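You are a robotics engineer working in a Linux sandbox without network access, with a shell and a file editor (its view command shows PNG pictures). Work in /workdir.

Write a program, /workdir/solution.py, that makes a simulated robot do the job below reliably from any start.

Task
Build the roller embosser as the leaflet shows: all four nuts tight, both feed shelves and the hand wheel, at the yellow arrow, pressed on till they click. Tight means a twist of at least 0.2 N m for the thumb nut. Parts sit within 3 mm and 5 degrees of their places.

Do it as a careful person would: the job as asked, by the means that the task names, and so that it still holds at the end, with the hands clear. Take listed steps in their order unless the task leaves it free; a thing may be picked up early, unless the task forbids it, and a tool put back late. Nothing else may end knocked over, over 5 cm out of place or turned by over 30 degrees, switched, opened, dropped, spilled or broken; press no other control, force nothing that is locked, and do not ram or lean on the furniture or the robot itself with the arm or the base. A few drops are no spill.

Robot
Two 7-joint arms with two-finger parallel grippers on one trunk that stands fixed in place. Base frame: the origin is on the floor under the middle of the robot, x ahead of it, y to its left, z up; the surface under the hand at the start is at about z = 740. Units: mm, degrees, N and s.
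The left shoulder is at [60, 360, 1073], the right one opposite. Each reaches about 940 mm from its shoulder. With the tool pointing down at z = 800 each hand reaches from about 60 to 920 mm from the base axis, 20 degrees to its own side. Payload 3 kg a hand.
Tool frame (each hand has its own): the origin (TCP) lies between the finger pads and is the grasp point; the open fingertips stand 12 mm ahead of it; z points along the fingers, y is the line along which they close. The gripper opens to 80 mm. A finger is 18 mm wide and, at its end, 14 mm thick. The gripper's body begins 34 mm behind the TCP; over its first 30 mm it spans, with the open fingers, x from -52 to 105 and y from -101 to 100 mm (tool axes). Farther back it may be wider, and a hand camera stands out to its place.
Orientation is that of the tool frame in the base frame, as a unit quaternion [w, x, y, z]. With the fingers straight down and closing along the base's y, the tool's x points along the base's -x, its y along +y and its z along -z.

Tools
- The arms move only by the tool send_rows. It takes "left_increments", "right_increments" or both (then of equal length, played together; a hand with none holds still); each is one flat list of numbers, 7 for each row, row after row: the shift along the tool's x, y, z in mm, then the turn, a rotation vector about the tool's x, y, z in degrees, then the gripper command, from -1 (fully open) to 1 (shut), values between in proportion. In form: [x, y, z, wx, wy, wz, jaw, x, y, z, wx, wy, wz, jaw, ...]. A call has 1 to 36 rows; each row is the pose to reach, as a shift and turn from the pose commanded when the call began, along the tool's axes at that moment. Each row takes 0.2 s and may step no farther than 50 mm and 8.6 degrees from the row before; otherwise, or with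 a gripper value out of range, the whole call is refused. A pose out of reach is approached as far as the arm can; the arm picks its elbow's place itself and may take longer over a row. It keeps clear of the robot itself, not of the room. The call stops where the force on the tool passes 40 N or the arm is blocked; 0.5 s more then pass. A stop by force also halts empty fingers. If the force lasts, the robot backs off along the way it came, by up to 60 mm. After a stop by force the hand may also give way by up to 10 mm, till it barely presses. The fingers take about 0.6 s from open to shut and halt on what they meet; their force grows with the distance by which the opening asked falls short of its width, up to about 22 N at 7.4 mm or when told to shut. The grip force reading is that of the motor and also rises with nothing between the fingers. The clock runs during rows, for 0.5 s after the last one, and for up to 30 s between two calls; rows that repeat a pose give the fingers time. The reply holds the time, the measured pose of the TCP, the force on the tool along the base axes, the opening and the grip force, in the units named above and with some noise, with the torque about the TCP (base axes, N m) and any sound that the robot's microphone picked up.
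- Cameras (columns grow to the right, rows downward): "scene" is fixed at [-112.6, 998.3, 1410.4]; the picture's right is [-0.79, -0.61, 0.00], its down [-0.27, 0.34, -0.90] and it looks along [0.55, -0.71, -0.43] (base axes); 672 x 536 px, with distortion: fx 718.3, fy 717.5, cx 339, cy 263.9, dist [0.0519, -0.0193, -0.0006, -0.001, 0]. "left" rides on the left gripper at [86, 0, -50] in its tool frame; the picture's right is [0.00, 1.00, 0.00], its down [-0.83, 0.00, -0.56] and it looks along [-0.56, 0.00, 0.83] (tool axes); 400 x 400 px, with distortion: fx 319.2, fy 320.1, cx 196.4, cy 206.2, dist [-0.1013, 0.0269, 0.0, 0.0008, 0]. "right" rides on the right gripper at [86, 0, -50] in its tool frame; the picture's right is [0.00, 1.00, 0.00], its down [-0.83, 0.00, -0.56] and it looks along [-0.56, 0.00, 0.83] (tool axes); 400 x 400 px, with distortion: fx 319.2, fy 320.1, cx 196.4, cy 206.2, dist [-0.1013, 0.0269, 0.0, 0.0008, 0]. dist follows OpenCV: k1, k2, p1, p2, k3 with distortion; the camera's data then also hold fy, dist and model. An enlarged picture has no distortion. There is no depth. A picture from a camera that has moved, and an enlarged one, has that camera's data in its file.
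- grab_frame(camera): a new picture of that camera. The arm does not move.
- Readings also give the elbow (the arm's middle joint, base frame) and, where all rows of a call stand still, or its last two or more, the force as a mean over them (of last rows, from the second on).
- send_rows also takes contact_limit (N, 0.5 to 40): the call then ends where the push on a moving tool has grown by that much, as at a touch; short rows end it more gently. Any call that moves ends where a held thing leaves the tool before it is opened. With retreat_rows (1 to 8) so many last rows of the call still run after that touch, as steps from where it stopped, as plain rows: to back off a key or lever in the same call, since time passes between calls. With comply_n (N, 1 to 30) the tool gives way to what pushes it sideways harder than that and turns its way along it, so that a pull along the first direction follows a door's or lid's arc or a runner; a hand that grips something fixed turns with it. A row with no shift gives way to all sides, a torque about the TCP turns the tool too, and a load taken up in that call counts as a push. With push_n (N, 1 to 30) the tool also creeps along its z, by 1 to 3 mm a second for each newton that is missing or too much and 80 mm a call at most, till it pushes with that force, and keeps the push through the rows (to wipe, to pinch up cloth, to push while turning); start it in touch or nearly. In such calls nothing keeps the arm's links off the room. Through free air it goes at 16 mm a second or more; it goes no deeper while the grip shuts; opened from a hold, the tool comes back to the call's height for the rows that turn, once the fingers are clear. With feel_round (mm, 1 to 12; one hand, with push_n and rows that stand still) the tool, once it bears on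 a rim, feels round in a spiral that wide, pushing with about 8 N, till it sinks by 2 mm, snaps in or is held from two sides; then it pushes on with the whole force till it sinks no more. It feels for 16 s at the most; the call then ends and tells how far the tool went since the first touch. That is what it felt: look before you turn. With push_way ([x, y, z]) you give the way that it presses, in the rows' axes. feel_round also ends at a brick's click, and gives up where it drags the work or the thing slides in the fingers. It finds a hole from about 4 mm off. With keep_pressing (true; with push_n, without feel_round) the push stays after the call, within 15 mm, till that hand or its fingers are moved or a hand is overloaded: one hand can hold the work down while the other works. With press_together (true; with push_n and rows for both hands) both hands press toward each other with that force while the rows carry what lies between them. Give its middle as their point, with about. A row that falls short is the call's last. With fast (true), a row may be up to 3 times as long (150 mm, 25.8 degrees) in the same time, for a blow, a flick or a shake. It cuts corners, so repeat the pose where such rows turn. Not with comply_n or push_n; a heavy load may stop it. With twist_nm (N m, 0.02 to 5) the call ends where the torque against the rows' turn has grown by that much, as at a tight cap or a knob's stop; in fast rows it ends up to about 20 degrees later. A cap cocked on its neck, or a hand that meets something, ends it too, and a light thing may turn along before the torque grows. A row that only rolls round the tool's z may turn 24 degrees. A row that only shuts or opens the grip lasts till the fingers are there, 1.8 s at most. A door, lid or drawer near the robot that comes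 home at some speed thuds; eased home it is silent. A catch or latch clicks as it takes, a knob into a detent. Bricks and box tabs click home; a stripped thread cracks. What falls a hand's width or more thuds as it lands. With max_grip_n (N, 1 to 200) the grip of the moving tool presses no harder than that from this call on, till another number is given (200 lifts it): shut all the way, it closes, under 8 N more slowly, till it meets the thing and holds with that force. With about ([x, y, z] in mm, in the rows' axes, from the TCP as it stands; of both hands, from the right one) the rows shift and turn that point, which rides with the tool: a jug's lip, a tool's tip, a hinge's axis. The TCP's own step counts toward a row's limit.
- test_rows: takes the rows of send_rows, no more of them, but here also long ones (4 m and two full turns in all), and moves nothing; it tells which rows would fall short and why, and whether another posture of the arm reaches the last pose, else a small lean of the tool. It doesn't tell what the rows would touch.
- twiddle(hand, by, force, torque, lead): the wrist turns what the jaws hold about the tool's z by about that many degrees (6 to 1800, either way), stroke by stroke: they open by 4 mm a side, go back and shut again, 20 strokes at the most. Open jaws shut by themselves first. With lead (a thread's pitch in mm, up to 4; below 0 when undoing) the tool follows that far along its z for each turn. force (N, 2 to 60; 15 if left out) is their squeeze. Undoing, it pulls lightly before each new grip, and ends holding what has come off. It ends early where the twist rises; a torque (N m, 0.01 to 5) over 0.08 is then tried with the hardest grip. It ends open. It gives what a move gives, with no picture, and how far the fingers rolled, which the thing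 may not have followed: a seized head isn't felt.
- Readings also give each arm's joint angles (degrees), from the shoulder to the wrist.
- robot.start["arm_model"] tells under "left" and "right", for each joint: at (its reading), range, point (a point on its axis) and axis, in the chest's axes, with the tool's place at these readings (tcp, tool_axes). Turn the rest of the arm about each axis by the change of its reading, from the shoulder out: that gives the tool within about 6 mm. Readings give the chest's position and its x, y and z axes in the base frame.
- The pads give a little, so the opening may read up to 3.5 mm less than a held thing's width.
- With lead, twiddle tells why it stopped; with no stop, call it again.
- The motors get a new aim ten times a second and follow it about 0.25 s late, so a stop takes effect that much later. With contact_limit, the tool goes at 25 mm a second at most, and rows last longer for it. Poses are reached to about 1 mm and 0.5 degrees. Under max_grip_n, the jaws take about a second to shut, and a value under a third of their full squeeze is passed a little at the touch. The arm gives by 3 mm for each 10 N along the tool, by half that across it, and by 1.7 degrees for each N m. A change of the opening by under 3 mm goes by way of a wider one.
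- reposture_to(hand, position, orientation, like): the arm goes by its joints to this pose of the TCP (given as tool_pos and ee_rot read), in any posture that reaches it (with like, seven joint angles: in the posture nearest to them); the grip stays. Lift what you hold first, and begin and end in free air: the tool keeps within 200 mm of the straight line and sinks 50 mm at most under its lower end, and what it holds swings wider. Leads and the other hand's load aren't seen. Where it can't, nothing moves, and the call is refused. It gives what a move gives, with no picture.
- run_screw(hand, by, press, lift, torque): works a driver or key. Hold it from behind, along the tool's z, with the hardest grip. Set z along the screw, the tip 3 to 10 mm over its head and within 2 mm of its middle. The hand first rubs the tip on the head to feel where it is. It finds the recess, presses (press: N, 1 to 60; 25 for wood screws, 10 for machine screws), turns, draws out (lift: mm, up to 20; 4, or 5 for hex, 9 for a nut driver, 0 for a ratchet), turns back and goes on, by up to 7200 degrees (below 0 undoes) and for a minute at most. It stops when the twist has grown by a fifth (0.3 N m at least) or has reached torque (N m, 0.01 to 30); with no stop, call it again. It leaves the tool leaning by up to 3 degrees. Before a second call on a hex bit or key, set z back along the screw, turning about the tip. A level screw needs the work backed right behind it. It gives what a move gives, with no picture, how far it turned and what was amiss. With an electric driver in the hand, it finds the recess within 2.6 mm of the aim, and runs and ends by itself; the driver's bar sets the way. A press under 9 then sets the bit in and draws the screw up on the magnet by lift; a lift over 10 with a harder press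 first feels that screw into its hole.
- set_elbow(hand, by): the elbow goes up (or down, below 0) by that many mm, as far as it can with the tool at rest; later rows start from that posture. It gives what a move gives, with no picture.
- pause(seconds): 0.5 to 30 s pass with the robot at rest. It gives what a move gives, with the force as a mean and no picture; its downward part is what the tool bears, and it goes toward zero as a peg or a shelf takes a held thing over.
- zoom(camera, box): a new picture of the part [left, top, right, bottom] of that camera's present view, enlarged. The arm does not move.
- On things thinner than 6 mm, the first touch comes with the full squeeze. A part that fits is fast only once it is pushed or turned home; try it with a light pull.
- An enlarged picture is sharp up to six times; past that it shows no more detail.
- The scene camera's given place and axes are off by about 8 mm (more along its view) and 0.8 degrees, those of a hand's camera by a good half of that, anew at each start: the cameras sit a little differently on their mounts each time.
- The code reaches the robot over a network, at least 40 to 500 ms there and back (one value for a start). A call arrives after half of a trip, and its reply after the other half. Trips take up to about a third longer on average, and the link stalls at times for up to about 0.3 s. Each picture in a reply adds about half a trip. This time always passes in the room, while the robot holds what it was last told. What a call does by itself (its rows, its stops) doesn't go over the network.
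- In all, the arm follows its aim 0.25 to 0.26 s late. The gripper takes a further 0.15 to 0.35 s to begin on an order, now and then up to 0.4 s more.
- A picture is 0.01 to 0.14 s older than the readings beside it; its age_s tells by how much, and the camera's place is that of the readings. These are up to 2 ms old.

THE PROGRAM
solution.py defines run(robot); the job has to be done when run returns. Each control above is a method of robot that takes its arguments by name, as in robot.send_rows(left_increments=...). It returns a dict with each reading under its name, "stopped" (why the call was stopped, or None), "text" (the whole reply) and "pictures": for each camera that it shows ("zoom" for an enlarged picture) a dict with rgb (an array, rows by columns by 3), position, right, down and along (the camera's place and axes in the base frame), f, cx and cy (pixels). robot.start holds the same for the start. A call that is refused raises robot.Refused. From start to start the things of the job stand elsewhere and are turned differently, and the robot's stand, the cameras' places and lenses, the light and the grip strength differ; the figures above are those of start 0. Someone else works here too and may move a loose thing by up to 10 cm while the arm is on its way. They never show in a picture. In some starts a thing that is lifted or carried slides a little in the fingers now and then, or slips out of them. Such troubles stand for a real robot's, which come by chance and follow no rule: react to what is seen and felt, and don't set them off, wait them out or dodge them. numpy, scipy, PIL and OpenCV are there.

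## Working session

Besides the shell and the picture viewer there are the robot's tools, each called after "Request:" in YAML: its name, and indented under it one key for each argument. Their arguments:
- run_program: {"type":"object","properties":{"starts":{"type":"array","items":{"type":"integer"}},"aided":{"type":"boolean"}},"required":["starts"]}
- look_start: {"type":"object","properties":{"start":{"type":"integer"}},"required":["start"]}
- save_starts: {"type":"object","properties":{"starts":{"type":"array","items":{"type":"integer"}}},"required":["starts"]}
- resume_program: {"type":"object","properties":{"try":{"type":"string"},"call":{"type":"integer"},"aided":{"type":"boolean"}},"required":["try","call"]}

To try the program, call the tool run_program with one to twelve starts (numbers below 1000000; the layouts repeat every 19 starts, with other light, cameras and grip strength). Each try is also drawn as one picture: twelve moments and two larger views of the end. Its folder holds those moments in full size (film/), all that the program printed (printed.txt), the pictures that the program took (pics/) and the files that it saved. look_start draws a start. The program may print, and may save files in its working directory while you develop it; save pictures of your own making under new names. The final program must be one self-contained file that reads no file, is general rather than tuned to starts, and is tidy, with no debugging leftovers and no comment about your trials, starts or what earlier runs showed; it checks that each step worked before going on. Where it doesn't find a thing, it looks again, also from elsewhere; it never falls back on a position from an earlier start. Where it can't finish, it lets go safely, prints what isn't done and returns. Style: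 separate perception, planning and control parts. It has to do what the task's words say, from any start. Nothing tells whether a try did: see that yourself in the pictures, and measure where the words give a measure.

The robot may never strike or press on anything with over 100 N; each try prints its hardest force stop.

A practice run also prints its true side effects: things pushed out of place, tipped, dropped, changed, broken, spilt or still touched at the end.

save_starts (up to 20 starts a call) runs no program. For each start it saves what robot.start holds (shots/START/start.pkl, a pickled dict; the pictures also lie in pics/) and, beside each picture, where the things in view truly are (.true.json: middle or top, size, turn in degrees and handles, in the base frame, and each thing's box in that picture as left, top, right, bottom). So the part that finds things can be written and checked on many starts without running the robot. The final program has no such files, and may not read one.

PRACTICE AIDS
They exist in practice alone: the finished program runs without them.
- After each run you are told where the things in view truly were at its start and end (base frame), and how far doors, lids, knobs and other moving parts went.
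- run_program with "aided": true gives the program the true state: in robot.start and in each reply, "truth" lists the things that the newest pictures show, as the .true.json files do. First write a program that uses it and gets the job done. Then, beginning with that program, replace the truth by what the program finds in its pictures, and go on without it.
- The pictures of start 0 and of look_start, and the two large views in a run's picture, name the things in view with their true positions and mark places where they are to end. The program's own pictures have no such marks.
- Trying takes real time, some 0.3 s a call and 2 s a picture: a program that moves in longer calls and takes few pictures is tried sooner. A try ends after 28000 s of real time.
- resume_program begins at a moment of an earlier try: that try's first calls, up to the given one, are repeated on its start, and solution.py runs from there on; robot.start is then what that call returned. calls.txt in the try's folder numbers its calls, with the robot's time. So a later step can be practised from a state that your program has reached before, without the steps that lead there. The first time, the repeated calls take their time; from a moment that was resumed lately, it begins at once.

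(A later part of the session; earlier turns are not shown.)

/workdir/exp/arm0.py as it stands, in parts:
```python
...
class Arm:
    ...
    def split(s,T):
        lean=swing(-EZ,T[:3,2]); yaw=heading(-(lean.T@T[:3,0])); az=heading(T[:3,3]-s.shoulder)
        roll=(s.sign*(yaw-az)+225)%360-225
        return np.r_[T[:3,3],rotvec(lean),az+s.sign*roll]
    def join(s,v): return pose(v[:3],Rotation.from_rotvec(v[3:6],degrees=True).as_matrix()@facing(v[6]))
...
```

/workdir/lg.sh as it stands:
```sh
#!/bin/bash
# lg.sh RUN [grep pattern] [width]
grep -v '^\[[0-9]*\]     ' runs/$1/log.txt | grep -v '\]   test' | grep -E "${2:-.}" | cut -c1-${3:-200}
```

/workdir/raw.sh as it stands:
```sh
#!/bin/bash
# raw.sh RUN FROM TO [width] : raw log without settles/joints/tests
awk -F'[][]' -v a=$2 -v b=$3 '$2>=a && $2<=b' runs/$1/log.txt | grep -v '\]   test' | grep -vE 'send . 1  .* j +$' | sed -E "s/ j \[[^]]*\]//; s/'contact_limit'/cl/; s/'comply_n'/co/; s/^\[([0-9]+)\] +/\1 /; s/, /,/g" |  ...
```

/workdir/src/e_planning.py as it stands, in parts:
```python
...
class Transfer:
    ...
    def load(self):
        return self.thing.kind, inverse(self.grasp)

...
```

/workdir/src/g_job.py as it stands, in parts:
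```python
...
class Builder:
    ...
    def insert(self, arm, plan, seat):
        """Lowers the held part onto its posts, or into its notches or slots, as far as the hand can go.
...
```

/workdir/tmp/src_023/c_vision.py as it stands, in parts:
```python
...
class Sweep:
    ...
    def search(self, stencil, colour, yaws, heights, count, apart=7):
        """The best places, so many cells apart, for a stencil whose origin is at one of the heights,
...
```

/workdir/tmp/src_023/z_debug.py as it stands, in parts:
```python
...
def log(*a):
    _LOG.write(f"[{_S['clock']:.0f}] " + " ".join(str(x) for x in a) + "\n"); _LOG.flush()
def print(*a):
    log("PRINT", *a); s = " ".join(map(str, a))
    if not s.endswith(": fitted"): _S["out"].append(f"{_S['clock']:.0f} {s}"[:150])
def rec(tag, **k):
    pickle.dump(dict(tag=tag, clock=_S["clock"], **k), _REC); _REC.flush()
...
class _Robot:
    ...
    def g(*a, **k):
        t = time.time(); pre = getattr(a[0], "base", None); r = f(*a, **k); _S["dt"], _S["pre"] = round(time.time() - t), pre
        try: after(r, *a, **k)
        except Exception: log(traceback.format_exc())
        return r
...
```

```bash
cd /workdir; cat > tmp/dn3.py <<'E'
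import re,glob,sys,numpy as np
for f in sorted(sum((glob.glob(f'runs/{p}_*/log.txt') for p in sys.argv[1:]),[])):
    nuts=[]; g=[]
    for l in open(f):
        m=re.search(r'\] (HELD|SEAT) nut.*TRUE\[([^\]]*)\] y(\S+)',l)
        if m:
            p=np.array(eval(m[2])); y=float(m[3])
            if m[1]=='HELD': nuts=[n for n in nuts if np.linalg.norm(n['p'][:2]-p[:2])>20]; nuts.append(dict(p=p,y=y,d=[]))
            elif nuts: n=min(nuts,key=lambda n:np.linalg.norm(n['p'][:2]-p[:2])); n['d'].append(int((n['y']-y+180)%360-180))
        m=re.search(r'\] X (\d+) (\w+) (\(.*?\]\))',l)
        if m:
            y,b,p=eval(m[3]); n=min(nuts,key=lambda n:np.linalg.norm(n['p'][:2]-p)); n['d'].append('%s%d'%(m[2][0],(n['y']-y+180)%360-180))
            if m[2] in 'BCD':
                try: g.append(eval(l[m.end():])[3])
                except Exception: pass
    print(f.split('/')[1],np.median(g) if g else '',' | '.join(' '.join(map(str,n['d'])) for n in nuts))
E
python tmp/dn3.py 024; ./lg.sh 024_start23 '\] X' 200
```

```text
024_start17 40.8 -1 s9 A35 A36 B36 C36 D37 37 | 6 s15 D36 E37 A38 B38 C38 38 | 9 s19 B37 B38 C38 D39 E40 40 | 10 s8 C8 C8 D33 A34 B35 35
024_start23 23.0 3 s21 D35 E36 A36 B38 C38 38 | 10 s17 C17 C17 D31 A32 B36 36 | 4 s15 A26 A27 B29 C29 D31 31 | 7 s21 B35 B35 C35 D35 E41 41 41
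024_start28 24.0 2 s6 A27 A29 B29 C29 D29 29 | 0 s18 C18 C18 D23 A27 B29 29 | 4 s16 B31 B33 C33 D33 E34 34 | 5 s12 D28 E29 A30 B31 C31 31
024_start30 43.1 3 3 3 3 3 3 3 3 3 3 3 3 3 3 3 s16 D37 E38 A39 B39 C39 39 | 4 4 4 4 s12 A38 A38 B39 C39 D39 39 | 5 s15 C14 C14 D32 A34 B34 34 | 9 s21 B41 B41 C41 D42 E43 43
024_start33 22.9 8 s20 D31 E32 A33 B36 C35 35 | -3 s0 C0 C0 D18 A19 B20 20 | 0 s5 A27 A29 B29 C29 D30 30 | 6 s17 B30 B32 C31 D32 E34 34
024_start34 41.9 4 s15 B39 B40 C40 D41 E42 42 | 11 s15 A36 A37 B38 C38 D39 39 | 19 s25 D46 E48 A49 B50 C50 50 | 10 s15 C15 C15 D36 A37 B38 38
024_start35 24.1 1 s11 B28 B29 C29 D29 E30 30 | -2 s9 C10 C10 D20 A22 B24 24 | 7 s18 D26 E27 A28 B30 C30 30 | 5 s7 A23 A23 B24 C24 D25 25
024_start36 40.9 5 s15 D38 E39 A39 B40 C39 39 | -1 s5 A33 A36 B36 C36 D37 37 | 7 s13 B39 B40 C40 D41 E41 41 | 9 s4 C4 C4 D36 A37 B38 38
024_start37 36.8 1 s16 B37 B37 C37 D38 E39 39 | 9 s17 A33 A34 B35 C35 D36 36 | 5 s19 D35 E36 A37 B37 C37 37 | 7 s13 C13 C13 D33 A34 B35 35
[2200] X 0 start (-68, -90, [514, -180])
[2214] X 0 A (-79, -90, [514, -181]) ('', ['rolled: 120.0'])
[2231] X 0 A (-80, -91, [514, -181]) ('', ['rolled: 120.0'])
[2244] X 0 B (-82, -91, [513, -182]) (101, 25.0, 24.5, 22.7, -0.09, [1.9, -6.2, -0.5], '')
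[2256] X 0 C (-82, -91, [514, -182]) Refused('row 1 steps farther than a row can; nothing moved')
[2270] X 0 D (-84, -92, [510, -183]) (59, 24.2, 25.2, 23.1, 0.28, [8.0, -6.3, 0.9], '')
[2307] X 1 start (55, -92, [458, -181])
[2317] X 1 B (41, -92, [457, -181]) (100, 25.0, 25.0, 23.5, -0.01, [-0.3, -5.0, 2.9], '')
[2328] X 1 B (41, -92, [456, -182]) (100, 25.3, 25.3, 23.2, 0.13, [0.6, -5.9, 0.3], '')
[2339] X 1 C (41, -92, [458, -183]) Refused('row 1 steps farther than a row can; nothing moved')
[2353] X 1 D (41, -92, [457, -183]) (60, 24.4, 24.6, 23.3, 0.3, [3.6, -6.0, 0.4], '')
[2371] X 1 E (35, -97, [443, -187]) [(-0.06, 23.8), (0.35, 23.9), (0.34, 25.0), (0.36, 25.2), (0.25, 25.3), (0.13, 24.5), (0.07, 23.6), (0.13, 22.7), (-0.03, 10.5), (-0.03, 0.2)]
[2439] X 2 start (-65, -97, [513, -34])
[2448] X 2 C (-65, -96, [513, -34]) Refused('row 1 steps farther than a row can; nothing moved')
[2456] X 2 C (-65, -96, [513, -33]) Refused('row 1 steps farther than a row can; nothing moved')
[2470] X 2 D (-79, -96, [513, -33]) (59, 23.8, 24.1, 22.6, 0.29, [0.0, -0.5, 0.8], '')
[2484] X 2 A (-80, -96, [513, -33]) ('', ['rolled: 120.0'])
[2497] X 2 B (-84, -97, [514, -32]) (100, 25.1, 25.5, 22.5, -0.07, [1.9, 0.1, -0.1], '')
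[2541] X 3 start (-119, -97, [462, -26])
[2557] X 3 D (-133, -97, [462, -26]) (60, 24.2, 24.1, 23.0, 0.02, [0.6, -0.2, 1.1], '')
[2574] X 3 E (-134, -97, [462, -26]) [(0.09, 25.2), (-0.09, 24.6), (-0.09, 24.0), (0.42, 23.9), (0.21, 25.0), (0.27, 25.5), (0.16, 25.6), (0.08, 25.4), (0.03, 25.0), (-0.07, 24.5)]
[2589] X 3 A (-134, -97, [462, -26]) ('', ['rolled: 120.0'])
[2603] X 3 B (-136, -97, [462, -25]) (100, 24.1, 25.3, 22.7, 0.2, [-2.7, 2.1, -0.1], '')
[2612] X 3 C (-136, -97, [462, -25]) Refused('row 1 steps farther than a row can; nothing moved')
```

```bash
cd /workdir && grep -l -i crack runs/024*/log.txt; grep -h -o "heard:[^|]*" runs/024*/log.txt | sort | uniq -c; for r in 024_start34 024_start28; do echo == $r; grep -n "STOP" runs/$r/log.txt | grep -v "grew\|torque asked" | cut -c1-330; done
```

```text
     27 heard: snap
      4 heard: thud
== 024_start34
185:[334]     send r 13 {'contact_limit': 10.0, 'comply_n': 2} [558.9, -75.8, 799.5] F [-0.3, 0.5, -2.8] w 29.7  j [21, 30, 7, 122, -9, 26, 33] STOP row 12: changed 
186:[335]     send r 4 {'contact_limit': 10.2, 'comply_n': 2} [558.8, -75.7, 799.6] F [-0.4, -0.3, -2.1] w 29.7  j [21, 30, 7, 122, -9, 26, 33] STOP row 3: changed 
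187:[336]     send r 4 {'contact_limit': 9.5, 'comply_n': 2} [558.9, -75.7, 799.6] F [-1.2, 0.0, -2.4] w 29.7  j [21, 30, 7, 122, -9, 26, 33] STOP row 3: changed 
188:[343]     send r 36 {'push_n': 8, 'feel_round': 4} [556.4, -76.6, 788.9] F [0.0, -0.6, -1.7] w 29.7  j [19, 32, 9, 119, -7, 32, 30] STOP row 33: it sank and bears again, or is held from two sides the right tool went since the first touch: [-2.7, -1.2, -10.5]
192:[348]     send r 15 {'contact_limit': 4.0} [554.4, -76.4, 789.0] F [0.7, 0.7, -1.9] w 29.7  j [19, 32, 9, 119, -7, 31, 30] STOP row 9: changed 
193:[350]     send r 15 {'contact_limit': 4.0} [556.0, -76.2, 789.0] F [0.7, -0.5, -2.1] w 29.7  j [19, 32, 9, 119, -6, 32, 30] STOP row 7: changed 
233:[407]     send l 6 {'contact_limit': 2.0} [476.7, -79.3, 831.7] F [1.2, -0.5, -0.4] w 19.6  j [25, 32, 21, 114, -18, 36, -28] STOP row 3: changed 
274:[470]     send l 6 {'contact_limit': 2.0} [637.8, -70.9, 831.7] F [-0.3, 0.6, 0.0] w 19.7  j [19, 49, 21, 82, -20, 51, -39] STOP row 4: changed 
311:[521]     send r 14 {'contact_limit': 4.0} [557.4, -75.1, 822.1] F [0.2, 0.9, -1.6] w 29.4  j [20, 27, 9, 122, -8, 31, 31] STOP row 4: changed 
312:[522]     send r 14 {'contact_limit': 4.0} [558.9, -75.3, 822.1] F [-0.8, -0.6, -0.9] w 29.4  j [20, 27, 9, 121, -8, 31, 31] STOP row 5: changed 
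356:[587]     send l 15 {'contact_limit': 10.0, 'comply_n': 2} [515.0, -136.8, 821.9] F [-0.5, 1.6, 1.0] w 4.9  j [25, 44, 25, 96, -24, 45, -24] STOP row 15: changed 
370:[608]     send l 11 {'contact_limit': 10.0} [560.5, -123.2, 815.5] F [0.1, 0.4, -0.1] w 0.2  j [16, 51, 33, 89, -34, 49, -87] STOP row 11: changed 
418:[688]     send r 15 {'contact_limit': 10.0, 'comply_n': 2} [508.8, -19.7, 824.5] F [-0.9, -0.7, -0.9] w 5.1  j [2, 31, 33, 122, -30, 34, -35] STOP row 15: changed 
419:[690]     send r 3 {'contact_limit': 10.3, 'comply_n': 2} [508.6, -20.0, 824.1] F [-0.3, -0.3, 1.2] w 5.1  j [2, 31, 33, 122, -30, 34, -35] STOP row 3: changed 
420:[691]     send r 3 {'contact_limit': 8.2, 'comply_n': 2} [508.8, -20.3, 823.6] F [0.1, 0.0, -0.9] w 5.1  j [2, 31, 33, 122, -30, 34, -35] STOP row 3: changed 
432:[709]     send r 11 {'contact_limit': 10.0} [555.8, -26.7, 815.4] F [0.0, 0.5, -0.3] w 0.0  j [11, 33, 21, 115, -21, 34, 18] STOP row 11: changed heard: snap
472:[767]     send l 6 {'contact_limit': 2.0} [477.0, -81.4, 850.4] F [-0.1, 0.1, 0.4] w 19.6  j [19, 31, 27, 114, -22, 39, -25] STOP row 5: changed 
509:[828]     send r 16 {'contact_limit': 3.0} [538.3, 207.5, 763.0] F [-1.4, 0.6, 0.3] w 73.0  j [41, 55, 9, 84, -10, 31, -5] STOP row 14: changed 
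542:[878]     send l 14 {'contact_limit': 10.0, 'comply_n': 2} [636.9, -71.9, 859.8] F [0.2, 0.4, 1.0] w 19.3  j [19, 47, 22, 83, -20, 53, -39] STOP row 14: changed 
543:[879]     send l 3 {'contact_limit': 9.1, 'comply_n': 2} [636.9, -71.9, 859.8] F [-0.8, -0.2, 1.2] w 19.3  j [19, 47, 22, 83, -20, 53, -39] STOP row 3: changed 
544:[880]     send l 3 {'contact_limit': 8.9, 'comply_n': 2} [636.9, -71.9, 859.8] F [0.6, 0.4, 1.7] w 19.3  j [19, 47, 22, 83, -20, 53, -39] STOP row 3: changed 
545:[884]     send l 36 {'push_n': 5, 'feel_round': 1.5} [637.0, -71.5, 848.7] F [0.9, -0.7, 0.9] w 19.3  j [19, 48, 22, 83, -20, 52, -39] STOP row 16: it sank and bears again, or is held from two sides the left tool went since the first touch: [-0.1, 0.4, -11.1]
546:[885]     send l 6 {'contact_limit': 2.0} [637.9, -71.6, 848.6] F [0.4, 0.4, 0.3] w 19.3  j [19, 48, 22, 82, -20, 52, -39] STOP row 3: changed 
588:[938]     send r 14 {'contact_limit': 10.0, 'comply_n': 2} [539.0, -77.9, 866.7] F [-0.2, 1.9, -3.0] w 13.6  j [-10, 25, 40, 126, -27, 35, -133] STOP row 14: changed 
589:[939]     send r 3 {'contact_limit': 10.0, 'comply_n': 2} [539.4, -77.5, 866.3] F [-0.4, 0.1, 0.0] w 13.6  j [-10, 25, 40, 125, -27, 36, -134] STOP row 3: changed 
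590:[940]     send r 3 {'contact_limit': 7.0, 'comply_n': 2} [539.6, -77.5, 865.8] F [-0.3, -0.6, 0.6] w 13.6  j [-10, 25, 40, 125, -27, 37, -134] STOP row 3: changed 
591:[943]     send r 36 {'push_n': 5, 'feel_round': 1.5} [539.5, -76.8, 859.1] F [0.0, 0.4, -3.0] w 13.6  j [-9, 26, 38, 125, -29, 35, -132] STOP row 14: it sank and bears again, or is held from two sides the right tool went since the first touch: [-0.1, 0.9, -6.0]
633:[1001]     send l 8 {'contact_limit': 10.0, 'comply_n': 2} [476.0, -55.0, 867.1] F [-0.6, -1.3, 0.6] w 23.5  j [15, 26, 29, 118, -20, 38, -28] STOP row 8: changed 
688:[1255]     send r 15  [607.9, 48.8, 893.1] F [0.5, -1.4, 0.3] w 0.0  j [18, 37, 22, 94, -18, 52, -30] STOP row 10: the held thing left the tool heard: thud
830:[1667]     send l 1  [707.1, 150.9, 760.2] F [-0.1, -0.4, 1.1] w 24.5  j  STOP row 1: passed its limit at 40 N (the readings are from after the stop) 
841:[1681]     send l 8 {'contact_limit': 10.0, 'comply_n': 2} [635.6, -44.3, 873.7] F [-0.4, 0.2, 0.3] w 24.3  j [15, 42, 23, 89, -19, 51, -41] STOP row 8: changed 
842:[1682]     send l 4 {'contact_limit': 9.6, 'comply_n': 2} [635.8, -44.4, 873.6] F [0.3, -0.5, 0.8] w 24.3  j [15, 42, 23, 89, -19, 51, -41] STOP row 4: changed 
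843:[1684]     send l 4 {'contact_limit': 9.1, 'comply_n': 2} [636.1, -44.8, 873.2] F [-0.5, -0.3, -0.8] w 23.8  j [15, 42, 23, 89, -19, 51, -41] STOP row 3: changed 
844:[1686]     send l 36 {'push_n': 8, 'feel_round': 4} [635.2, -45.4, 865.2] F [-0.7, 0.1, -0.2] w 23.8  j [16, 43, 23, 88, -19, 51, -41] STOP row 10: it sank and bears again, or is held from two sides the left tool went since the first touch: [-0.5, -0.4, -7.3]
912:[1968]     send r 8 {'contact_limit': 10.0, 'comply_n': 2} [637.0, -97.7, 882.7] F [-0.6, -0.7, 1.4] w 23.2  j [32, 35, -8, 93, 2, 66, -9] STOP row 8: changed 
913:[1969]     send r 3 {'contact_limit': 8.3, 'comply_n': 2} [637.0, -97.7, 882.7] F [-1.4, 0.0, 1.8] w 23.2  j [32, 35, -8, 93, 2, 66, -9] STOP row 3: changed 
914:[1970]     send r 3 {'contact_limit': 7.9, 'comply_n': 2} [636.9, -97.7, 882.7] F [-0.8, -1.1, 1.1] w 23.2  j [32, 35, -8, 93, 2, 66, -9] STOP row 3: changed 
915:[1976]     send r 36 {'push_n': 8, 'feel_round': 4} [639.6, -96.1, 873.7] F [0.9, 0.3, -0.5] w 23.2  j [31, 36, -7, 93, 2, 64, -9] STOP row 25: it sank and bears again, or is held from two sides the right tool went since the first touch: [2.5, 1.9, -9.0]
1218:[2655]     send r 20 {'contact_limit': 5.0} [448.3, -77.2, 817.2] F [0.1, -0.3, -2.0] w 53.2  j [8, 19, 21, 140, -79, 16, -77] STOP row 19: changed heard: snap
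== 024_start28
112:[235]     send r 20 {'contact_limit': 10.0, 'comply_n': 2} [438.7, 80.5, 871.6] F [1.3, -0.7, -0.6] w 19.9  j [18, 25, 31, 120, -20, 39, -116] STOP row 13: changed 
113:[236]     send r 14 {'contact_limit': 9.8, 'comply_n': 2} [439.4, 80.6, 870.7] F [2.2, 0.3, -0.8] w 19.9  j [18, 26, 31, 119, -20, 39, -116] STOP row 3: changed 
192:[358]     send l 15 {'contact_limit': 4.0} [439.9, -2.0, 787.3] F [0.4, 0.6, -1.9] w 29.2  j [12, 30, 28, 129, -32, 26, -23] STOP row 11: changed 
193:[362]     send l 15 {'contact_limit': 4.0} [440.0, 2.5, 788.3] F [0.4, -0.7, -2.8] w 29.2  j [11, 30, 28, 130, -32, 25, -23] STOP row 15: changed 
260:[484]     send r 16 {'contact_limit': 3.0} [405.2, 298.7, 767.3] F [0.0, -0.1, 0.5] w 73.8  j [47, 58, 19, 78, -24, 42, 15] STOP row 13: changed 
299:[548]     send r 20 {'contact_limit': 10.0, 'comply_n': 2} [440.8, -79.2, 866.0] F [0.2, -0.8, 0.8] w 20.0  j [28, 9, 7, 142, -2, 28, 37] STOP row 13: changed 
300:[549]     send r 13 {'contact_limit': 9.8, 'comply_n': 2} [440.7, -79.2, 865.7] F [-0.7, -0.6, -0.4] w 20.0  j [28, 9, 7, 142, -2, 28, 37] STOP row 3: changed 
301:[550]     send r 12 {'contact_limit': 11.0, 'comply_n': 2} [441.2, -79.4, 864.8] F [-1.1, 0.6, -1.3] w 19.9  j [28, 9, 7, 142, -1, 28, 37] STOP row 3: changed 
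302:[552]     send r 12 {'contact_limit': 11.9, 'comply_n': 2} [441.3, -79.4, 863.4] F [0.6, -0.5, -0.8] w 19.9  j [28, 9, 7, 142, -1, 28, 37] STOP row 4: changed 
305:[557]     send r 6 {'contact_limit': 2.0} [440.5, -80.0, 829.3] F [0.5, -0.8, 0.1] w 19.9  j [29, 14, 6, 142, -4, 22, 39] STOP row 4: changed 
347:[625]     send l 16 {'contact_limit': 3.0} [479.0, 284.5, 768.7] F [-0.1, 0.2, 0.0] w 73.5  j [-7, 29, 14, 128, -4, 53, 11] STOP row 14: changed 
381:[673]     send l 7 {'contact_limit': 2.0} [439.9, 80.6, 830.4] F [-0.6, 0.0, -0.7] w 20.1  j [16, 15, 18, 142, -13, 23, 46] STOP row 4: changed 
427:[741]     send l 15 {'contact_limit': 4.0} [440.4, -4.3, 822.7] F [0.0, 0.5, -0.9] w 29.3  j [13, 24, 28, 130, -23, 29, -29] STOP row 11: changed 
428:[744]     send l 15 {'contact_limit': 4.0} [440.4, 0.1, 822.4] F [-0.3, -0.4, -0.4] w 29.3  j [13, 24, 28, 131, -23, 28, -30] STOP row 14: changed 
483:[824]     send l 11 {'contact_limit': 10.0} [488.2, -0.3, 815.5] F [-0.6, 0.4, 0.8] w 0.1  j [27, 27, 12, 124, -11, 29, -71] STOP row 11: changed heard: snap
521:[880]     send r 15 {'contact_limit': 10.0, 'comply_n': 2} [383.3, -46.5, 817.2] F [-1.1, 1.9, -4.1] w 5.6  j [15, 16, 25, 145, -18, 20, 57] STOP row 15: changed heard: snap
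533:[900]     send r 11 {'contact_limit': 10.0} [393.3, -1.2, 815.5] F [0.8, -0.9, -0.7] w 0.0  j [15, 21, 28, 137, -24, 24, 4] STOP row 9: changed 
574:[971]     send r 16 {'contact_limit': 3.0} [328.6, 285.3, 762.7] F [0.2, -0.2, 0.6] w 73.6  j [32, 64, 45, 84, -53, 53, -26] STOP row 14: changed 
608:[1029]     send r 14 {'contact_limit': 10.0, 'comply_n': 2} [440.4, -79.6, 859.8] F [-0.9, 0.1, 0.2] w 19.6  j [20, 10, 15, 142, -5, 28, 40] STOP row 12: changed 
609:[1030]     send r 4 {'contact_limit': 10.1, 'comply_n': 2} [440.2, -79.6, 859.4] F [-0.1, -0.2, -0.1] w 19.6  j [20, 10, 15, 142, -5, 28, 40] STOP row 3: changed 
612:[1034]     send r 6 {'contact_limit': 2.0} [440.2, -80.0, 849.6] F [-0.3, -0.5, -0.3] w 19.6  j [20, 11, 14, 142, -6, 26, 41] STOP row 2: changed 
652:[1089]     send l 13 {'contact_limit': 10.0, 'comply_n': 2} [453.0, 79.3, 859.3] F [-1.3, 0.4, 2.9] w 20.0  j [7, 13, 26, 138, -6, 33, 39] STOP row 12: changed 
654:[1092]     send l 7 {'contact_limit': 2.0} [453.0, 80.1, 852.0] F [0.6, -0.2, -0.4] w 20.0  j [7, 14, 26, 138, -6, 32, 39] STOP row 3: changed 
728:[1200]     send r 9 {'contact_limit': 10.0, 'comply_n': 2} [467.1, -78.9, 876.4] F [-0.3, 0.4, 1.0] w 23.8  j [16, 12, 17, 135, -9, 38, -18] STOP row 8: changed 
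729:[1201]     send r 4 {'contact_limit': 8.2, 'comply_n': 2} [467.1, -78.9, 876.4] F [0.3, -0.3, 0.2] w 23.8  j [16, 12, 17, 135, -9, 38, -18] STOP row 3: changed 
730:[1202]     send r 4 {'contact_limit': 9.0, 'comply_n': 2} [467.1, -78.9, 876.4] F [-0.8, 0.2, 1.4] w 23.8  j [16, 12, 17, 135, -9, 38, -18] STOP row 3: changed 
731:[1206]     send r 36 {'push_n': 8, 'feel_round': 4} [465.5, -80.9, 867.3] F [1.1, 1.2, 0.3] w 23.8  j [17, 13, 17, 135, -10, 36, -17] STOP row 19: it sank and bears again, or is held from two sides the right tool went since the first touch: [-1.7, -1.8, -9.0]
733:[1208]     send r 1 {'contact_limit': 4.2, 'comply_n': 2} [465.5, -80.9, 867.3] F [-0.6, -0.7, 0.7] w 23.8  j  STOP row 1: changed 
780:[1447]     send r 6 {'contact_limit': 6} [448.7, 175.1, 761.6] F [0.0, -0.4, -0.4] w 43.7  j [30, 50, 26, 96, -27, 41, 24] STOP row 6: changed 
792:[1462]     send r 8 {'contact_limit': 10.0, 'comply_n': 2} [465.5, 78.6, 866.3] F [-0.4, 0.2, 0.1] w 25.4  j [9, 31, 38, 115, -29, 42, -23] STOP row 8: changed 
794:[1463]     send r 1 {'contact_limit': 5.1, 'comply_n': 2} [465.5, 78.6, 866.3] F [0.1, -0.4, 0.3] w 25.4  j  STOP row 1: changed 
846:[1706]     send l 8 {'contact_limit': 10.0, 'comply_n': 2} [414.3, -78.4, 873.2] F [-0.6, -0.5, 0.8] w 23.9  j [22, 22, 28, 123, -17, 38, -26] STOP row 8: changed 
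847:[1707]     send l 4 {'contact_limit': 9.1, 'comply_n': 2} [414.2, -78.5, 873.2] F [0.7, 1.2, 1.0] w 23.9  j [22, 22, 28, 123, -17, 38, -26] STOP row 3: changed 
848:[1708]     send l 4 {'contact_limit': 8.9, 'comply_n': 2} [414.3, -78.5, 873.2] F [-0.9, 0.4, 1.3] w 23.9  j [22, 22, 28, 123, -17, 38, -26] STOP row 3: changed 
849:[1713]     send l 36 {'push_n': 8, 'feel_round': 4} [412.3, -80.0, 864.2] F [1.0, -0.5, 0.4] w 23.9  j [23, 23, 27, 123, -18, 37, -26] STOP row 19: it sank and bears again, or is held from two sides the left tool went since the first touch: [-1.8, -1.5, -9.1]
903:[1993]     send l 16 {'contact_limit': 3.0} [467.3, 286.7, 769.0] F [0.6, 1.2, 0.1] w 23.4  j [-14, 27, 17, 134, 11, 45, -155] STOP row 14: changed 
937:[2057]     send r 16 {'contact_limit': 3.0} [317.6, 285.2, 765.0] F [-0.2, -0.2, -0.2] w 23.7  j [17, 75, 52, 86, -2, 44, 76] STOP row 13: changed 
971:[2115]     send r 9 {'contact_limit': 10.0, 'comply_n': 2} [413.1, 79.8, 866.5] F [-1.0, 0.5, 1.0] w 25.1  j [15, 25, 35, 123, -24, 38, -21] STOP row 9: changed 
1077:[2475]     send r 5  [410.6, -81.2, 858.6] F [0.1, 0.5, 0.3] w 25.1  j [14, 7, 22, 147, -6, 26, -1] STOP row 5: passed its limit at 40 N (the readings are from after the stop) 
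1272:[2766]     send r 20 {'contact_limit': 5.0} [435.2, -121.7, 816.7] F [-0.5, -1.5, 2.1] w 52.7  j [14, 14, 20, 147, 59, 13, -114] STOP row 9: changed 
1273:[2770]     send r 36 {'push_n': 8, 'feel_round': 4} [435.0, -107.5, 817.9] F [0.3, -0.5, 1.1] w 52.7  j [15, 15, 20, 146, 58, 13, -111] STOP row 15: it sank and bears again, or is held from two sides the right tool went since the first touch: [-0.5, 13.8, 1.2] | heard: snap
```

```bash
cd /workdir && ./lg.sh 024_start30 . 190 | awk -F'[][]' '$2>=1780 && $2<=3260' | grep -v '\] X\|BASE' | cut -c1-175 | head -120
```

```text
[1780] SEAT nut [166, 167, 168] 0.0 [0.2, -0.3, -0.0][-1.0, 2.3, -0.0] [496.3, -25.2, 851.0] y-90.2 t2.5 TRUE[445.0, -25.0, 852.0] y111.0 t0
[1797] AGAIN nut 2s [169, 170] 0.65 [377.5, 141.3, 755.5] y4.1 t1.3 d[-1.1, -1.1, 1.7][-3.8, 7.4, 0.1] TRUE[378.0, 141.0, 756.0] y-102.0 t0
[1807] PLAN 8s nut arm-1 w25.5/43.5 lean 1>0 to [496.0, -185.0, 850.9] y-120.2 t0.1 grasp[-0.0, 0.0, 7.0]
[1819] CONF 171 [-0.3, -0.4, -0.6][-2.3, -0.5, -0.1] TRUE[378.0, 141.0, 756.0] y-102.0 t0
[1856] FIND 8s {'nut': 1} [172, 173, 174] nut 0.72 [378, 144, 755] t13
[1856] PRINT thumb nut: it slipped out of the fingers
[1907] SEAT nut [177, 178, 179] 0.0 [0.2, -1.3, -0.7][-1.6, 0.3, -0.0] [495.5, -184.7, 850.1] y-90.1 t1.6 TRUE[445.0, -25.0, 852.0] y111.0 t0
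[1907] SEAT nut [180] 0.0 [1.0, -1.1, 2.0][3.3, 0.9, -0.0] [444.1, -185.3, 852.8] y-90.1 t3.5 TRUE[445.0, -25.0, 852.0] y111.0 t0
[1917] SEAT nut [180, 181, 182] 0.0 [0.6, -0.4, -0.4][3.7, 0.5, 0.0] [444.6, -185.1, 850.3] y-90.2 t3.8 TRUE[445.0, -25.0, 852.0] y111.0 t0
[1917] SEAT nut [183] 0.0 [-0.1, 0.1, 0.2][-1.5, -0.8, -0.0] [497.0, -25.1, 851.1] y-90.3 t1.6 TRUE[445.0, -25.0, 852.0] y111.0 t0
[1927] SEAT nut [183, 184, 185] 0.0 [0.1, -0.3, -0.3][-3.7, 3.2, -0.0] [496.4, -25.3, 850.7] y-90.4 t4.9 TRUE[445.0, -25.0, 852.0] y111.0 t0
[1944] AGAIN nut 3s [186, 187] 0.65 [377.9, 141.6, 755.7] y76.0 t1.6 d[-0.6, -2.1, 0.8][-11.2, 4.1, -0.1] TRUE[378.0, 142.0, 756.0] y-95.0 t0
[1954] PLAN 6s nut arm-1 w25.5/43.5 lean 2>0 to [496.0, -185.1, 850.8] y-120.3 t0.1 grasp[-0.0, 0.0, 7.0]
[1966] CONF 188 [-0.1, -0.3, -0.5][-2.2, 0.1, -0.0] TRUE[378.0, 142.0, 756.0] y-95.0 t0
[1979] HELD nut 189 0.75 [-0.0, 0.4, 0.2][-0.0, -0.1, 0.0] [495.6, -184.0, 879.6] y-119.9 t0.3 TRUE[496.0, -184.0, 881.0] y-126.0 t2
[2189] SEAT nut [190] 0.59 [-1.6, 0.5, -0.9][-0.8, -0.7, 0.0] [495.7, -183.4, 850.1] y-120.5 t1.0 TRUE[496.0, -185.0, 852.0] y-130.0 t0
[2189] PRINT thumb nut: fitted
[2210] SEAT nut [191, 192, 193] 0.0 [-0.0, 0.6, -1.1][5.8, -0.9, -0.0] [444.4, -184.7, 849.9] y-90.7 t5.9 TRUE[496.0, -185.0, 852.0] y-130.0 t0
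[2210] SEAT nut [194] 0.0 [0.0, 0.0, 0.0][0.0, 0.0, 0.0] [497.6, -24.9, 851.2] y-90.5 t0.1 TRUE[445.0, -25.0, 852.0] y111.0 t0
[2220] SEAT nut [194, 195, 196] 0.0 [0.3, -0.2, -1.2][-1.8, 3.9, -0.0] [496.6, -25.3, 850.0] y-90.3 t4.4 TRUE[445.0, -25.0, 852.0] y111.0 t0
[2240] FIND 1s {'nut': 1} [197, 198] nut 0.54 [632, 23, 752] t91
[2240] AGAIN nut 3s [197, 198] 0.54 [631.9, 23.4, 751.7] y91.2 t91.2 d[-0.7, -6.3, 4.8][-75.3, -55.0, -84.6] TRUE[633.0, 24.0, 752.0] y-179.0 t90
[2240] PLAN 0s None
[2240] PLAN 9s nut arm-1 w16.0/34.0 lean 1>0 to [435.0, 195.0, 761.0] y0.0 t90.0 grasp[11.0, -0.0, 0.0]
[2240] PRINT thumb nut: setting it down elsewhere for a better grip
[2257] CONF 199 [0.4, 0.7, -0.6][-0.2, -0.1, -1.4] TRUE[633.0, 24.0, 752.0] y-179.0 t90
[2295] FIND 7s {'nut': 1} [200, 201, 202] nut 0.40 [529, 9, 745] t28
[2295] PRINT thumb nut: it slipped out of the fingers
[2342] SEAT nut [205, 206, 207] 0.0 [-0.1, 0.7, -1.4][5.2, -1.0, -0.0] [444.6, -184.8, 849.6] y-90.8 t5.3 TRUE[496.0, -185.0, 852.0] y-130.0 t0
[2342] SEAT nut [208] 0.0 [0.0, 0.0, 0.0][0.0, 0.0, 0.0] [497.9, -24.9, 851.2] y-90.6 t0.1 TRUE[445.0, -25.0, 852.0] y111.0 t0
[2352] SEAT nut [208, 209, 210] 0.0 [0.5, -0.3, -1.1][-0.8, -0.3, 0.0] [496.5, -25.4, 850.1] y-90.2 t0.8 TRUE[445.0, -25.0, 852.0] y111.0 t0
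[2371] FIND 1s {'nut': 1} [211, 212] nut 0.47 [527, 11, 752] t86
[2371] AGAIN nut 6s [211, 212] 0.60 [528.2, 14.8, 752.0] y-98.5 t91.8 d[-0.6, 5.9, 7.4][7.1, -84.5, 132.7] TRUE[528.0, 14.0, 752.0] y-9.0 t90
[2371] PLAN 0s None
[2371] PLAN 16s nut arm1 w25.5/43.5 lean 15>5 to [525.0, 195.0, 761.0] y60.0 t90.0 grasp[12.0, 0.0, 1.0]
[2371] PRINT thumb nut: setting it down elsewhere for a better grip
[2392] CONF 213 [-0.1, -0.0, -0.3][-0.2, 0.0, -0.1] TRUE[528.0, 14.0, 752.0] y-9.0 t90
[2431] FIND 1s {'nut': 1} [214, 215] nut 0.59 [527, 194, 759] t89
[2431] AGAIN nut 3s [214, 215] 0.59 [527.2, 194.4, 759.2] y57.7 t89.4 d[2.2, -0.6, -1.8][-0.5, 0.3, -2.3] TRUE[528.0, 194.0, 760.0] y-30.0 t90
[2431] PLAN 0s None
[2442] PLAN 11s nut arm-1 w25.5/43.5 lean 29>46 to [360.0, 180.0, 757.7] y0.0 t14.0 grasp[6.9, 0.0, 6.0]
[2442] PRINT thumb nut: setting it down elsewhere for a better grip
[2453] CONF 216 [0.3, -0.2, -0.1][-2.1, 1.3, 1.4] TRUE[528.0, 194.0, 760.0] y-30.0 t90
[2495] FIND 1s {'nut': 1} [217, 218] nut 0.58 [364, 180, 756] t2
[2495] AGAIN nut 3s [217, 218] 0.58 [364.0, 180.0, 755.9] y0.0 t2.4 d[4.0, 0.0, -1.8][0.5, 16.3, 0.1] TRUE[365.0, 180.0, 756.0] y-157.0 t0
[2506] PLAN 6s nut arm-1 w25.5/43.5 lean 2>0 to [496.8, -24.8, 851.2] y-90.2 t0.1 grasp[-0.0, 0.0, 7.0]
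[2519] CONF 219 [-0.3, -0.4, -1.2][-1.9, -2.8, 0.1] TRUE[365.0, 180.0, 756.0] y-157.0 t0
[2534] HELD nut 220 0.72 [-0.2, 0.6, -0.1][0.0, -0.0, 0.0] [496.1, -24.4, 881.2] y-90.0 t0.5 TRUE[497.0, -25.0, 882.0] y-172.0 t2
[2750] SEAT nut [221] 0.59 [-1.1, 0.5, -0.9][0.7, 0.7, -0.0] [496.6, -23.8, 850.4] y-90.4 t1.1 TRUE[497.0, -24.0, 852.0] y-177.0 t0
[2750] PRINT thumb nut: fitted
[2772] SEAT nut [222, 223, 224] 0.0 [-0.2, 0.7, -1.1][4.9, -0.1, -0.0] [444.6, -184.3, 849.9] y-90.5 t4.9 TRUE[496.0, -184.0, 852.0] y-130.0 t0
[2824] FIND 9s {'nut': 1, 'wheel': 1} [225, 226, 227, 228, 229, 230, 231, 232, 233, 234] wheel 0.66 [502, -374, 773] t0; nut 0.44 [464, 170, 751] t8
[2848] FIND 1s {'nut': 1} [235, 236] nut 0.58 [467, 168, 760] t91
[2848] AGAIN nut 4s [235, 236] 0.59 [467.3, 167.7, 759.7] y165.5 t90.4 d[3.0, -2.3, 8.3][-13.2, -92.2, -21.5] TRUE[468.0, 167.0, 760.0] y-105.0 t90
[2848] PLAN 0s None
[2859] PLAN 8s nut arm-1 w25.5/43.5 lean 50>33 to [435.0, 180.0, 756.9] y150.0 t7.0 grasp[-5.1, 0.0, 8.1]
[2859] PRINT thumb nut: setting it down elsewhere for a better grip
[2874] CONF 237 [0.3, -0.2, -0.2][-0.5, -1.9, 0.3] TRUE[468.0, 167.0, 760.0] y-105.0 t90
[2916] FIND 1s {'nut': 1} [238, 239] nut 0.65 [424, 185, 755] t2
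[2916] AGAIN nut 4s [238, 239] 0.65 [423.8, 184.9, 755.2] y0.0 t1.9 d[-11.2, 4.9, -1.7][8.2, -0.1, -149.9] TRUE[425.0, 185.0, 756.0] y-51.0 t0
[2926] PLAN 8s nut arm-1 w25.5/43.5 lean 2>0 to [443.9, -184.5, 851.0] y-120.5 t0.1 grasp[-0.0, 0.0, 7.0]
[2940] CONF 240 [-0.0, -0.4, -0.1][-2.8, -1.5, 0.0] TRUE[425.0, 185.0, 756.0] y-51.0 t0
[2953] HELD nut 241 0.73 [-0.3, 0.4, -0.3][0.0, 0.1, 0.0] [444.8, -184.1, 880.4] y-120.4 t0.2 TRUE[445.0, -184.0, 881.0] y-98.0 t1
[3170] SEAT nut [242] 0.63 [-1.0, 0.7, -0.9][0.1, 0.6, 0.0] [442.9, -183.8, 850.2] y-120.9 t0.6 TRUE[442.0, -185.0, 852.0] y-107.0 t0
[3170] PRINT thumb nut: fitted
[3184] PRINT thumb nut: the hand met something on its way
```

```bash
cd /workdir && ./raw.sh 024_start34 1655 1672 200; echo; ./raw.sh 024_start28 2440 2490 200; echo; ./raw.sh 024_start30 3168 3190 200; ./raw.sh 024_start30 1819 1840 200
```

```text
1656 send l 6  [707.4,149.9,892.5] F [-1.3,-0.1,-0.3] w 43.8   
1660 send l 8 {cl: 10} [706.8,150.3,808.9] F [-0.7,-0.2,0.5] w 43.8   
1662 send l 3 {cl: 10} [706.8,150.3,807.0] F [-0.3,0.4,-0.2] w 43.8   
1663 CONF 113 [-0.0,-0.4,-0.7][-0.3,0.7,0.0] TRUE[707.0,151.0,756.0] y-115.0 t0
1666 send l 6 {cl: 6} [707.1,150.8,760.3] F [0.0,-1.4,1.5] w 44.0   
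1667 send l 1  [707.1,150.9,760.2] F [-0.1,-0.4,1.1] w 24.5  j  STOP row 1: passed its limit at 40 N (the readings are from after the stop) 
1669 send l 3 {cl: 14.0} [707.1,149.7,772.6] F [-0.9,-0.1,-1.1] w 24.5   

2440 send r 3 {cl: 8} [411.0,-80.8,857.2] F [0.0,-0.3,0.9] w 41.7   
2442 send r 3 {cl: 8} [411.0,-80.7,858.3] F [-0.7,-0.1,-1.4] w 41.7   
2457 twid r 0 {'by': 360,'force': 20,'torque': 0.1,'lead': 2} [411.3,-81.2,858.2] F [0.0,-0.3,-0.4] w 39.9 g0.1 T0.02 STOP the twist at the wrist rose to the torque asked for fingers rolled: 22.0 | st
2457 X 1 start (97,-91,[411,-81])
2462 send r 12  [410.4,-81.4,858.4] F [0.3,0.0,0.3] w 41.8   
2465 send r 5  [410.7,-81.9,858.6] F [-1.8,-1.0,0.6] w 24.2   
2466 X 1 B (82,-91,[410,-82]) (100,24.8,24.2,24.0,0.11,[-1.8,-1.0,0.6],'')
2471 send r 15  [410.9,-81.5,858.7] F [0.0,0.3,0.1] w 42.3   
2475 send r 5  [410.6,-81.2,858.6] F [0.1,0.5,0.3] w 25.1  STOP row 5: passed its limit at 40 N (the readings are from after the stop) 
2476 X 1 B (80,-91,[409,-83]) (66,24.5,25.1,24.1,0.15,[0.1,0.5,0.3],'stopped in row 5 (right hand): the force on the tool passed ')
2480 send r 11  [410.4,-81.7,859.1] F [-0.9,0.0,-0.8] w 42.3   
2483 REFUSED send_rows row 1 steps farther than a row can; nothing moved
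2485 X 1 C (80,-91,[409,-83]) Refused('row 1 steps farther than a row can; nothing moved')
2487 send r 5  [410.9,-80.9,858.6] F [0.3,0.2,-0.2] w 41.4   

3169 send r 3  [442.1,-183.4,891.1] F [-0.5,-0.4,0.3] w 35.9   
3170 BASE [242] True 0.76 [-0.7,-0.7,-0.0][0.0,-0.0,-0.6] [469.4,-105.2,739.4] y-90.9 t0.1 TRUE[469.0,-105.0,800.0] y-91.0 t0
3170 SEAT nut [242] 0.63 [-1.0,0.7,-0.9][0.1,0.6,0.0] [442.9,-183.8,850.2] y-120.9 t0.6 TRUE[442.0,-185.0,852.0] y-107.0 t0
3170 PRINT thumb nut: fitted
3174 send r 12  [400.4,-601.1,1079.9] F [0.4,0.7,0.4] w 35.9   
3175 repo r 0  [400.1,-599.6,1080.4] F [0.2,-0.7,-0.2] w 35.9   
3180 send r 14  [493.3,-186.2,890.1] F [0.3,-0.1,-0.1] w 41.7   
3184 send r 7 {cl: 8} [493.7,-185.9,856.8] F [0.2,0.6,0.2] w 41.7  STOP row 7: changed 
3184 PRINT thumb nut: the hand met something on its way
3188 send r 12  [403.1,-599.0,1081.7] F [-0.2,0.6,0.6] w 41.7   
3189 repo r 0  [400.4,-599.7,1080.3] F [0.3,-0.3,0.1] w 41.7   
1819 CONF 171 [-0.3,-0.4,-0.6][-2.3,-0.5,-0.1] TRUE[378.0,141.0,756.0] y-102.0 t0
1823 send r 6 {cl: 6} [377.6,141.3,762.4] F [0.2,0.5,0.0] w 43.8   
1826 send r 3 {cl: 14.0} [377.5,140.9,774.4] F [0.1,0.2,0.2] w 23.7   
1828 send r 21  [402.0,72.0,895.9] F [0.7,-0.5,0.4] w 0.0  STOP row 11: the held thing left the tool heard: thud
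1830 send r 3  [401.0,74.3,895.3] F [0.6,0.3,-0.1] w 23.8   
1835 send r 18  [400.1,-596.4,1077.3] F [0.6,-1.2,0.3] w 23.8   
1836 repo r 0  [399.8,-600.8,1079.8] F [-0.4,0.3,-0.5] w 23.8   
```

```bash
cd /workdir && ./lg.sh 024_start30 'FIND|PRINT|AGAIN' 400 | head -12 | cut -c1-700; ./lg.sh 024_start30 'FIND' 900 | sed -n 2,3p; for r in runs/024_*; do echo $r $(grep -c "SEAT.* 0.0 " $r/log.txt); done
```

```text
[145] FIND 28s {'leaflet': 1, 'board': 2} [1, 2, 3, 4, 5, 6, 7, 8, 9, 10] board 0.67 [486, -372, 743] t0; board 0.75 [484, 161, 743] t0; leaflet 0.55 [714, -184, 741] t0
[145] FIND 206s {'black': 2, 'grey': 1, 'white': 2, 'pink': 1, 'shelf': 2, 'red': 2, 'bridge': 1, 'nut': 4, 'wheel': 1} [1, 2, 3, 4, 5, 6, 7, 8, 9, 10] bridge 0.84 [593, -387, 750] t0; shelf 0.75 [336, -67, 771] t0; shelf 0.72 [357, 213, 775] t5; grey 0.74 [363, -353, 768] t1; black 0.70 [587, 355, 757] t0; pink 0.64 [428, -363, 766] t0; black 0.64 [445, 349, 758] t1; red 0.82 [739, 141, 746] t10;
[192] AGAIN black 0s [25, 26] 0.73 [587.4, 354.8, 757.1] y102.3 t0.6 d[0.1, -0.4, 0.3][0.3, 0.2, 0.0] TRUE[588.0, 354.0, 758.0] y-78.0 t0
[239] FIND 7s {'black': 1} [28, 29, 30] black 0.66 [559, 314, 757] t0
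[239] PRINT black foot block: it slipped out of the fingers
[280] AGAIN black 0s [33, 34] 0.74 [558.6, 313.4, 757.1] y76.3 t0.4 d[-0.0, -0.1, -0.1][0.2, 0.0, 0.1] TRUE[559.0, 313.0, 758.0] y-104.0 t0
[320] PRINT black foot block: fitted
[342] AGAIN black 0s [38, 39] 0.80 [445.0, 348.9, 757.3] y65.2 t0.4 d[-0.0, 0.0, 0.1][1.0, -1.2, 0.7] TRUE[446.0, 349.0, 758.0] y-115.0 t0
[381] PRINT black foot block: fitted
[398] AGAIN grey 0s [43, 44] 0.60 [363.4, -353.2, 766.3] y81.8 t0.2 d[0.5, 0.2, -1.2][0.8, -0.1, 0.3] TRUE[363.0, -354.0, 767.0] y172.0 t90
[458] PRINT grey roller: fitted
[477] AGAIN white 0s [49, 50] 0.71 [588.5, 114.7, 763.1] y168.6 t0.6 d[-0.1, -0.4, 0.2][-0.1, 0.8, -0.4] TRUE[589.0, 114.0, 763.0] y-11.0 t0
[145] FIND 206s {'black': 2, 'grey': 1, 'white': 2, 'pink': 1, 'shelf': 2, 'red': 2, 'bridge': 1, 'nut': 4, 'wheel': 1} [1, 2, 3, 4, 5, 6, 7, 8, 9, 10] bridge 0.84 [593, -387, 750] t0; shelf 0.75 [336, -67, 771] t0; shelf 0.72 [357, 213, 775] t5; grey 0.74 [363, -353, 768] t1; black 0.70 [587, 355, 757] t0; pink 0.64 [428, -363, 766] t0; black 0.64 [445, 349, 758] t1; red 0.82 [739, 141, 746] t10; white 0.66 [608, -72, 754] t1; red 0.88 [451, 131, 752] t1; white 0.70 [589, 115, 763] t1; wheel 0.68 [502, -374, 772] t1; nut 0.72 [501, 192, 754] t3; nut 0.72 [379, 142, 754] t10; nut 0.70 [635, 10, 745] t4
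[239] FIND 7s {'black': 1} [28, 29, 30] black 0.66 [559, 314, 757] t0
runs/024_start17 0
runs/024_start23 0
runs/024_start28 0
runs/024_start30 37
runs/024_start33 0
runs/024_start34 0
runs/024_start35 0
runs/024_start36 0
runs/024_start37 0
```

```bash
cd /workdir && cat > tmp/hist.py <<'E'
import sys; sys.path.insert(0,'exp')
import pickle, numpy as np
run,name=sys.argv[1],sys.argv[2]; p=np.array(eval(sys.argv[3]))
f=open(f'runs/{run}/rec.pkl','rb'); last=None
while True:
    try: r=pickle.load(f)
    except Exception: break
    if r['tag']=='pic':
        c=[t for t in r['truth'] if name in t['name'] and 'centre' in t and np.linalg.norm(np.array(t['centre'][:2])-p)<45]
        s=[(t['centre'],t.get('yaw'),t.get('tilt')) for t in c]
        if s:
            if s!=last: print('   ...',int(tl) if last else ''); print(int(r['clock']),r['n'],s)
            last=s; tl=r['clock']
E
python tmp/hist.py 024_start30 nut "(634,10)"; ./lg.sh 024_start30 'PRINT' 100 | head -30
```

```text
   ... 
14 1 [([634.0, 10.0, 748.0], -86.0, 0)]
   ... 1359
1382 138 [([633.0, 24.0, 752.0], -179.0, 90)]
[239] PRINT black foot block: it slipped out of the fingers
[320] PRINT black foot block: fitted
[381] PRINT black foot block: fitted
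[458] PRINT grey roller: fitted
[532] PRINT white bearing block: it slipped out of the fingers
[617] PRINT white bearing block: fitted
[689] PRINT white bearing block: it slipped out of the fingers
[766] PRINT white bearing block: fitted
[823] PRINT pink roller: fitted
[894] PRINT feed shelf: fitted
[981] PRINT feed shelf: fitted
[1042] PRINT red pressure block: fitted
[1091] PRINT red pressure block: fitted
[1143] PRINT bridge plate: fitted
[1260] PRINT thumb nut: it has been moved
[1396] PRINT thumb nut: it slipped out of the fingers
[1740] PRINT thumb nut: fitted
[1856] PRINT thumb nut: it slipped out of the fingers
[2189] PRINT thumb nut: fitted
[2240] PRINT thumb nut: setting it down elsewhere for a better grip
[2295] PRINT thumb nut: it slipped out of the fingers
[2371] PRINT thumb nut: setting it down elsewhere for a better grip
[2442] PRINT thumb nut: setting it down elsewhere for a better grip
[2750] PRINT thumb nut: fitted
[2859] PRINT thumb nut: setting it down elsewhere for a better grip
[3170] PRINT thumb nut: fitted
[3184] PRINT thumb nut: the hand met something on its way
[3676] PRINT hand wheel: fitted
[3683] PRINT The embosser is built.
```

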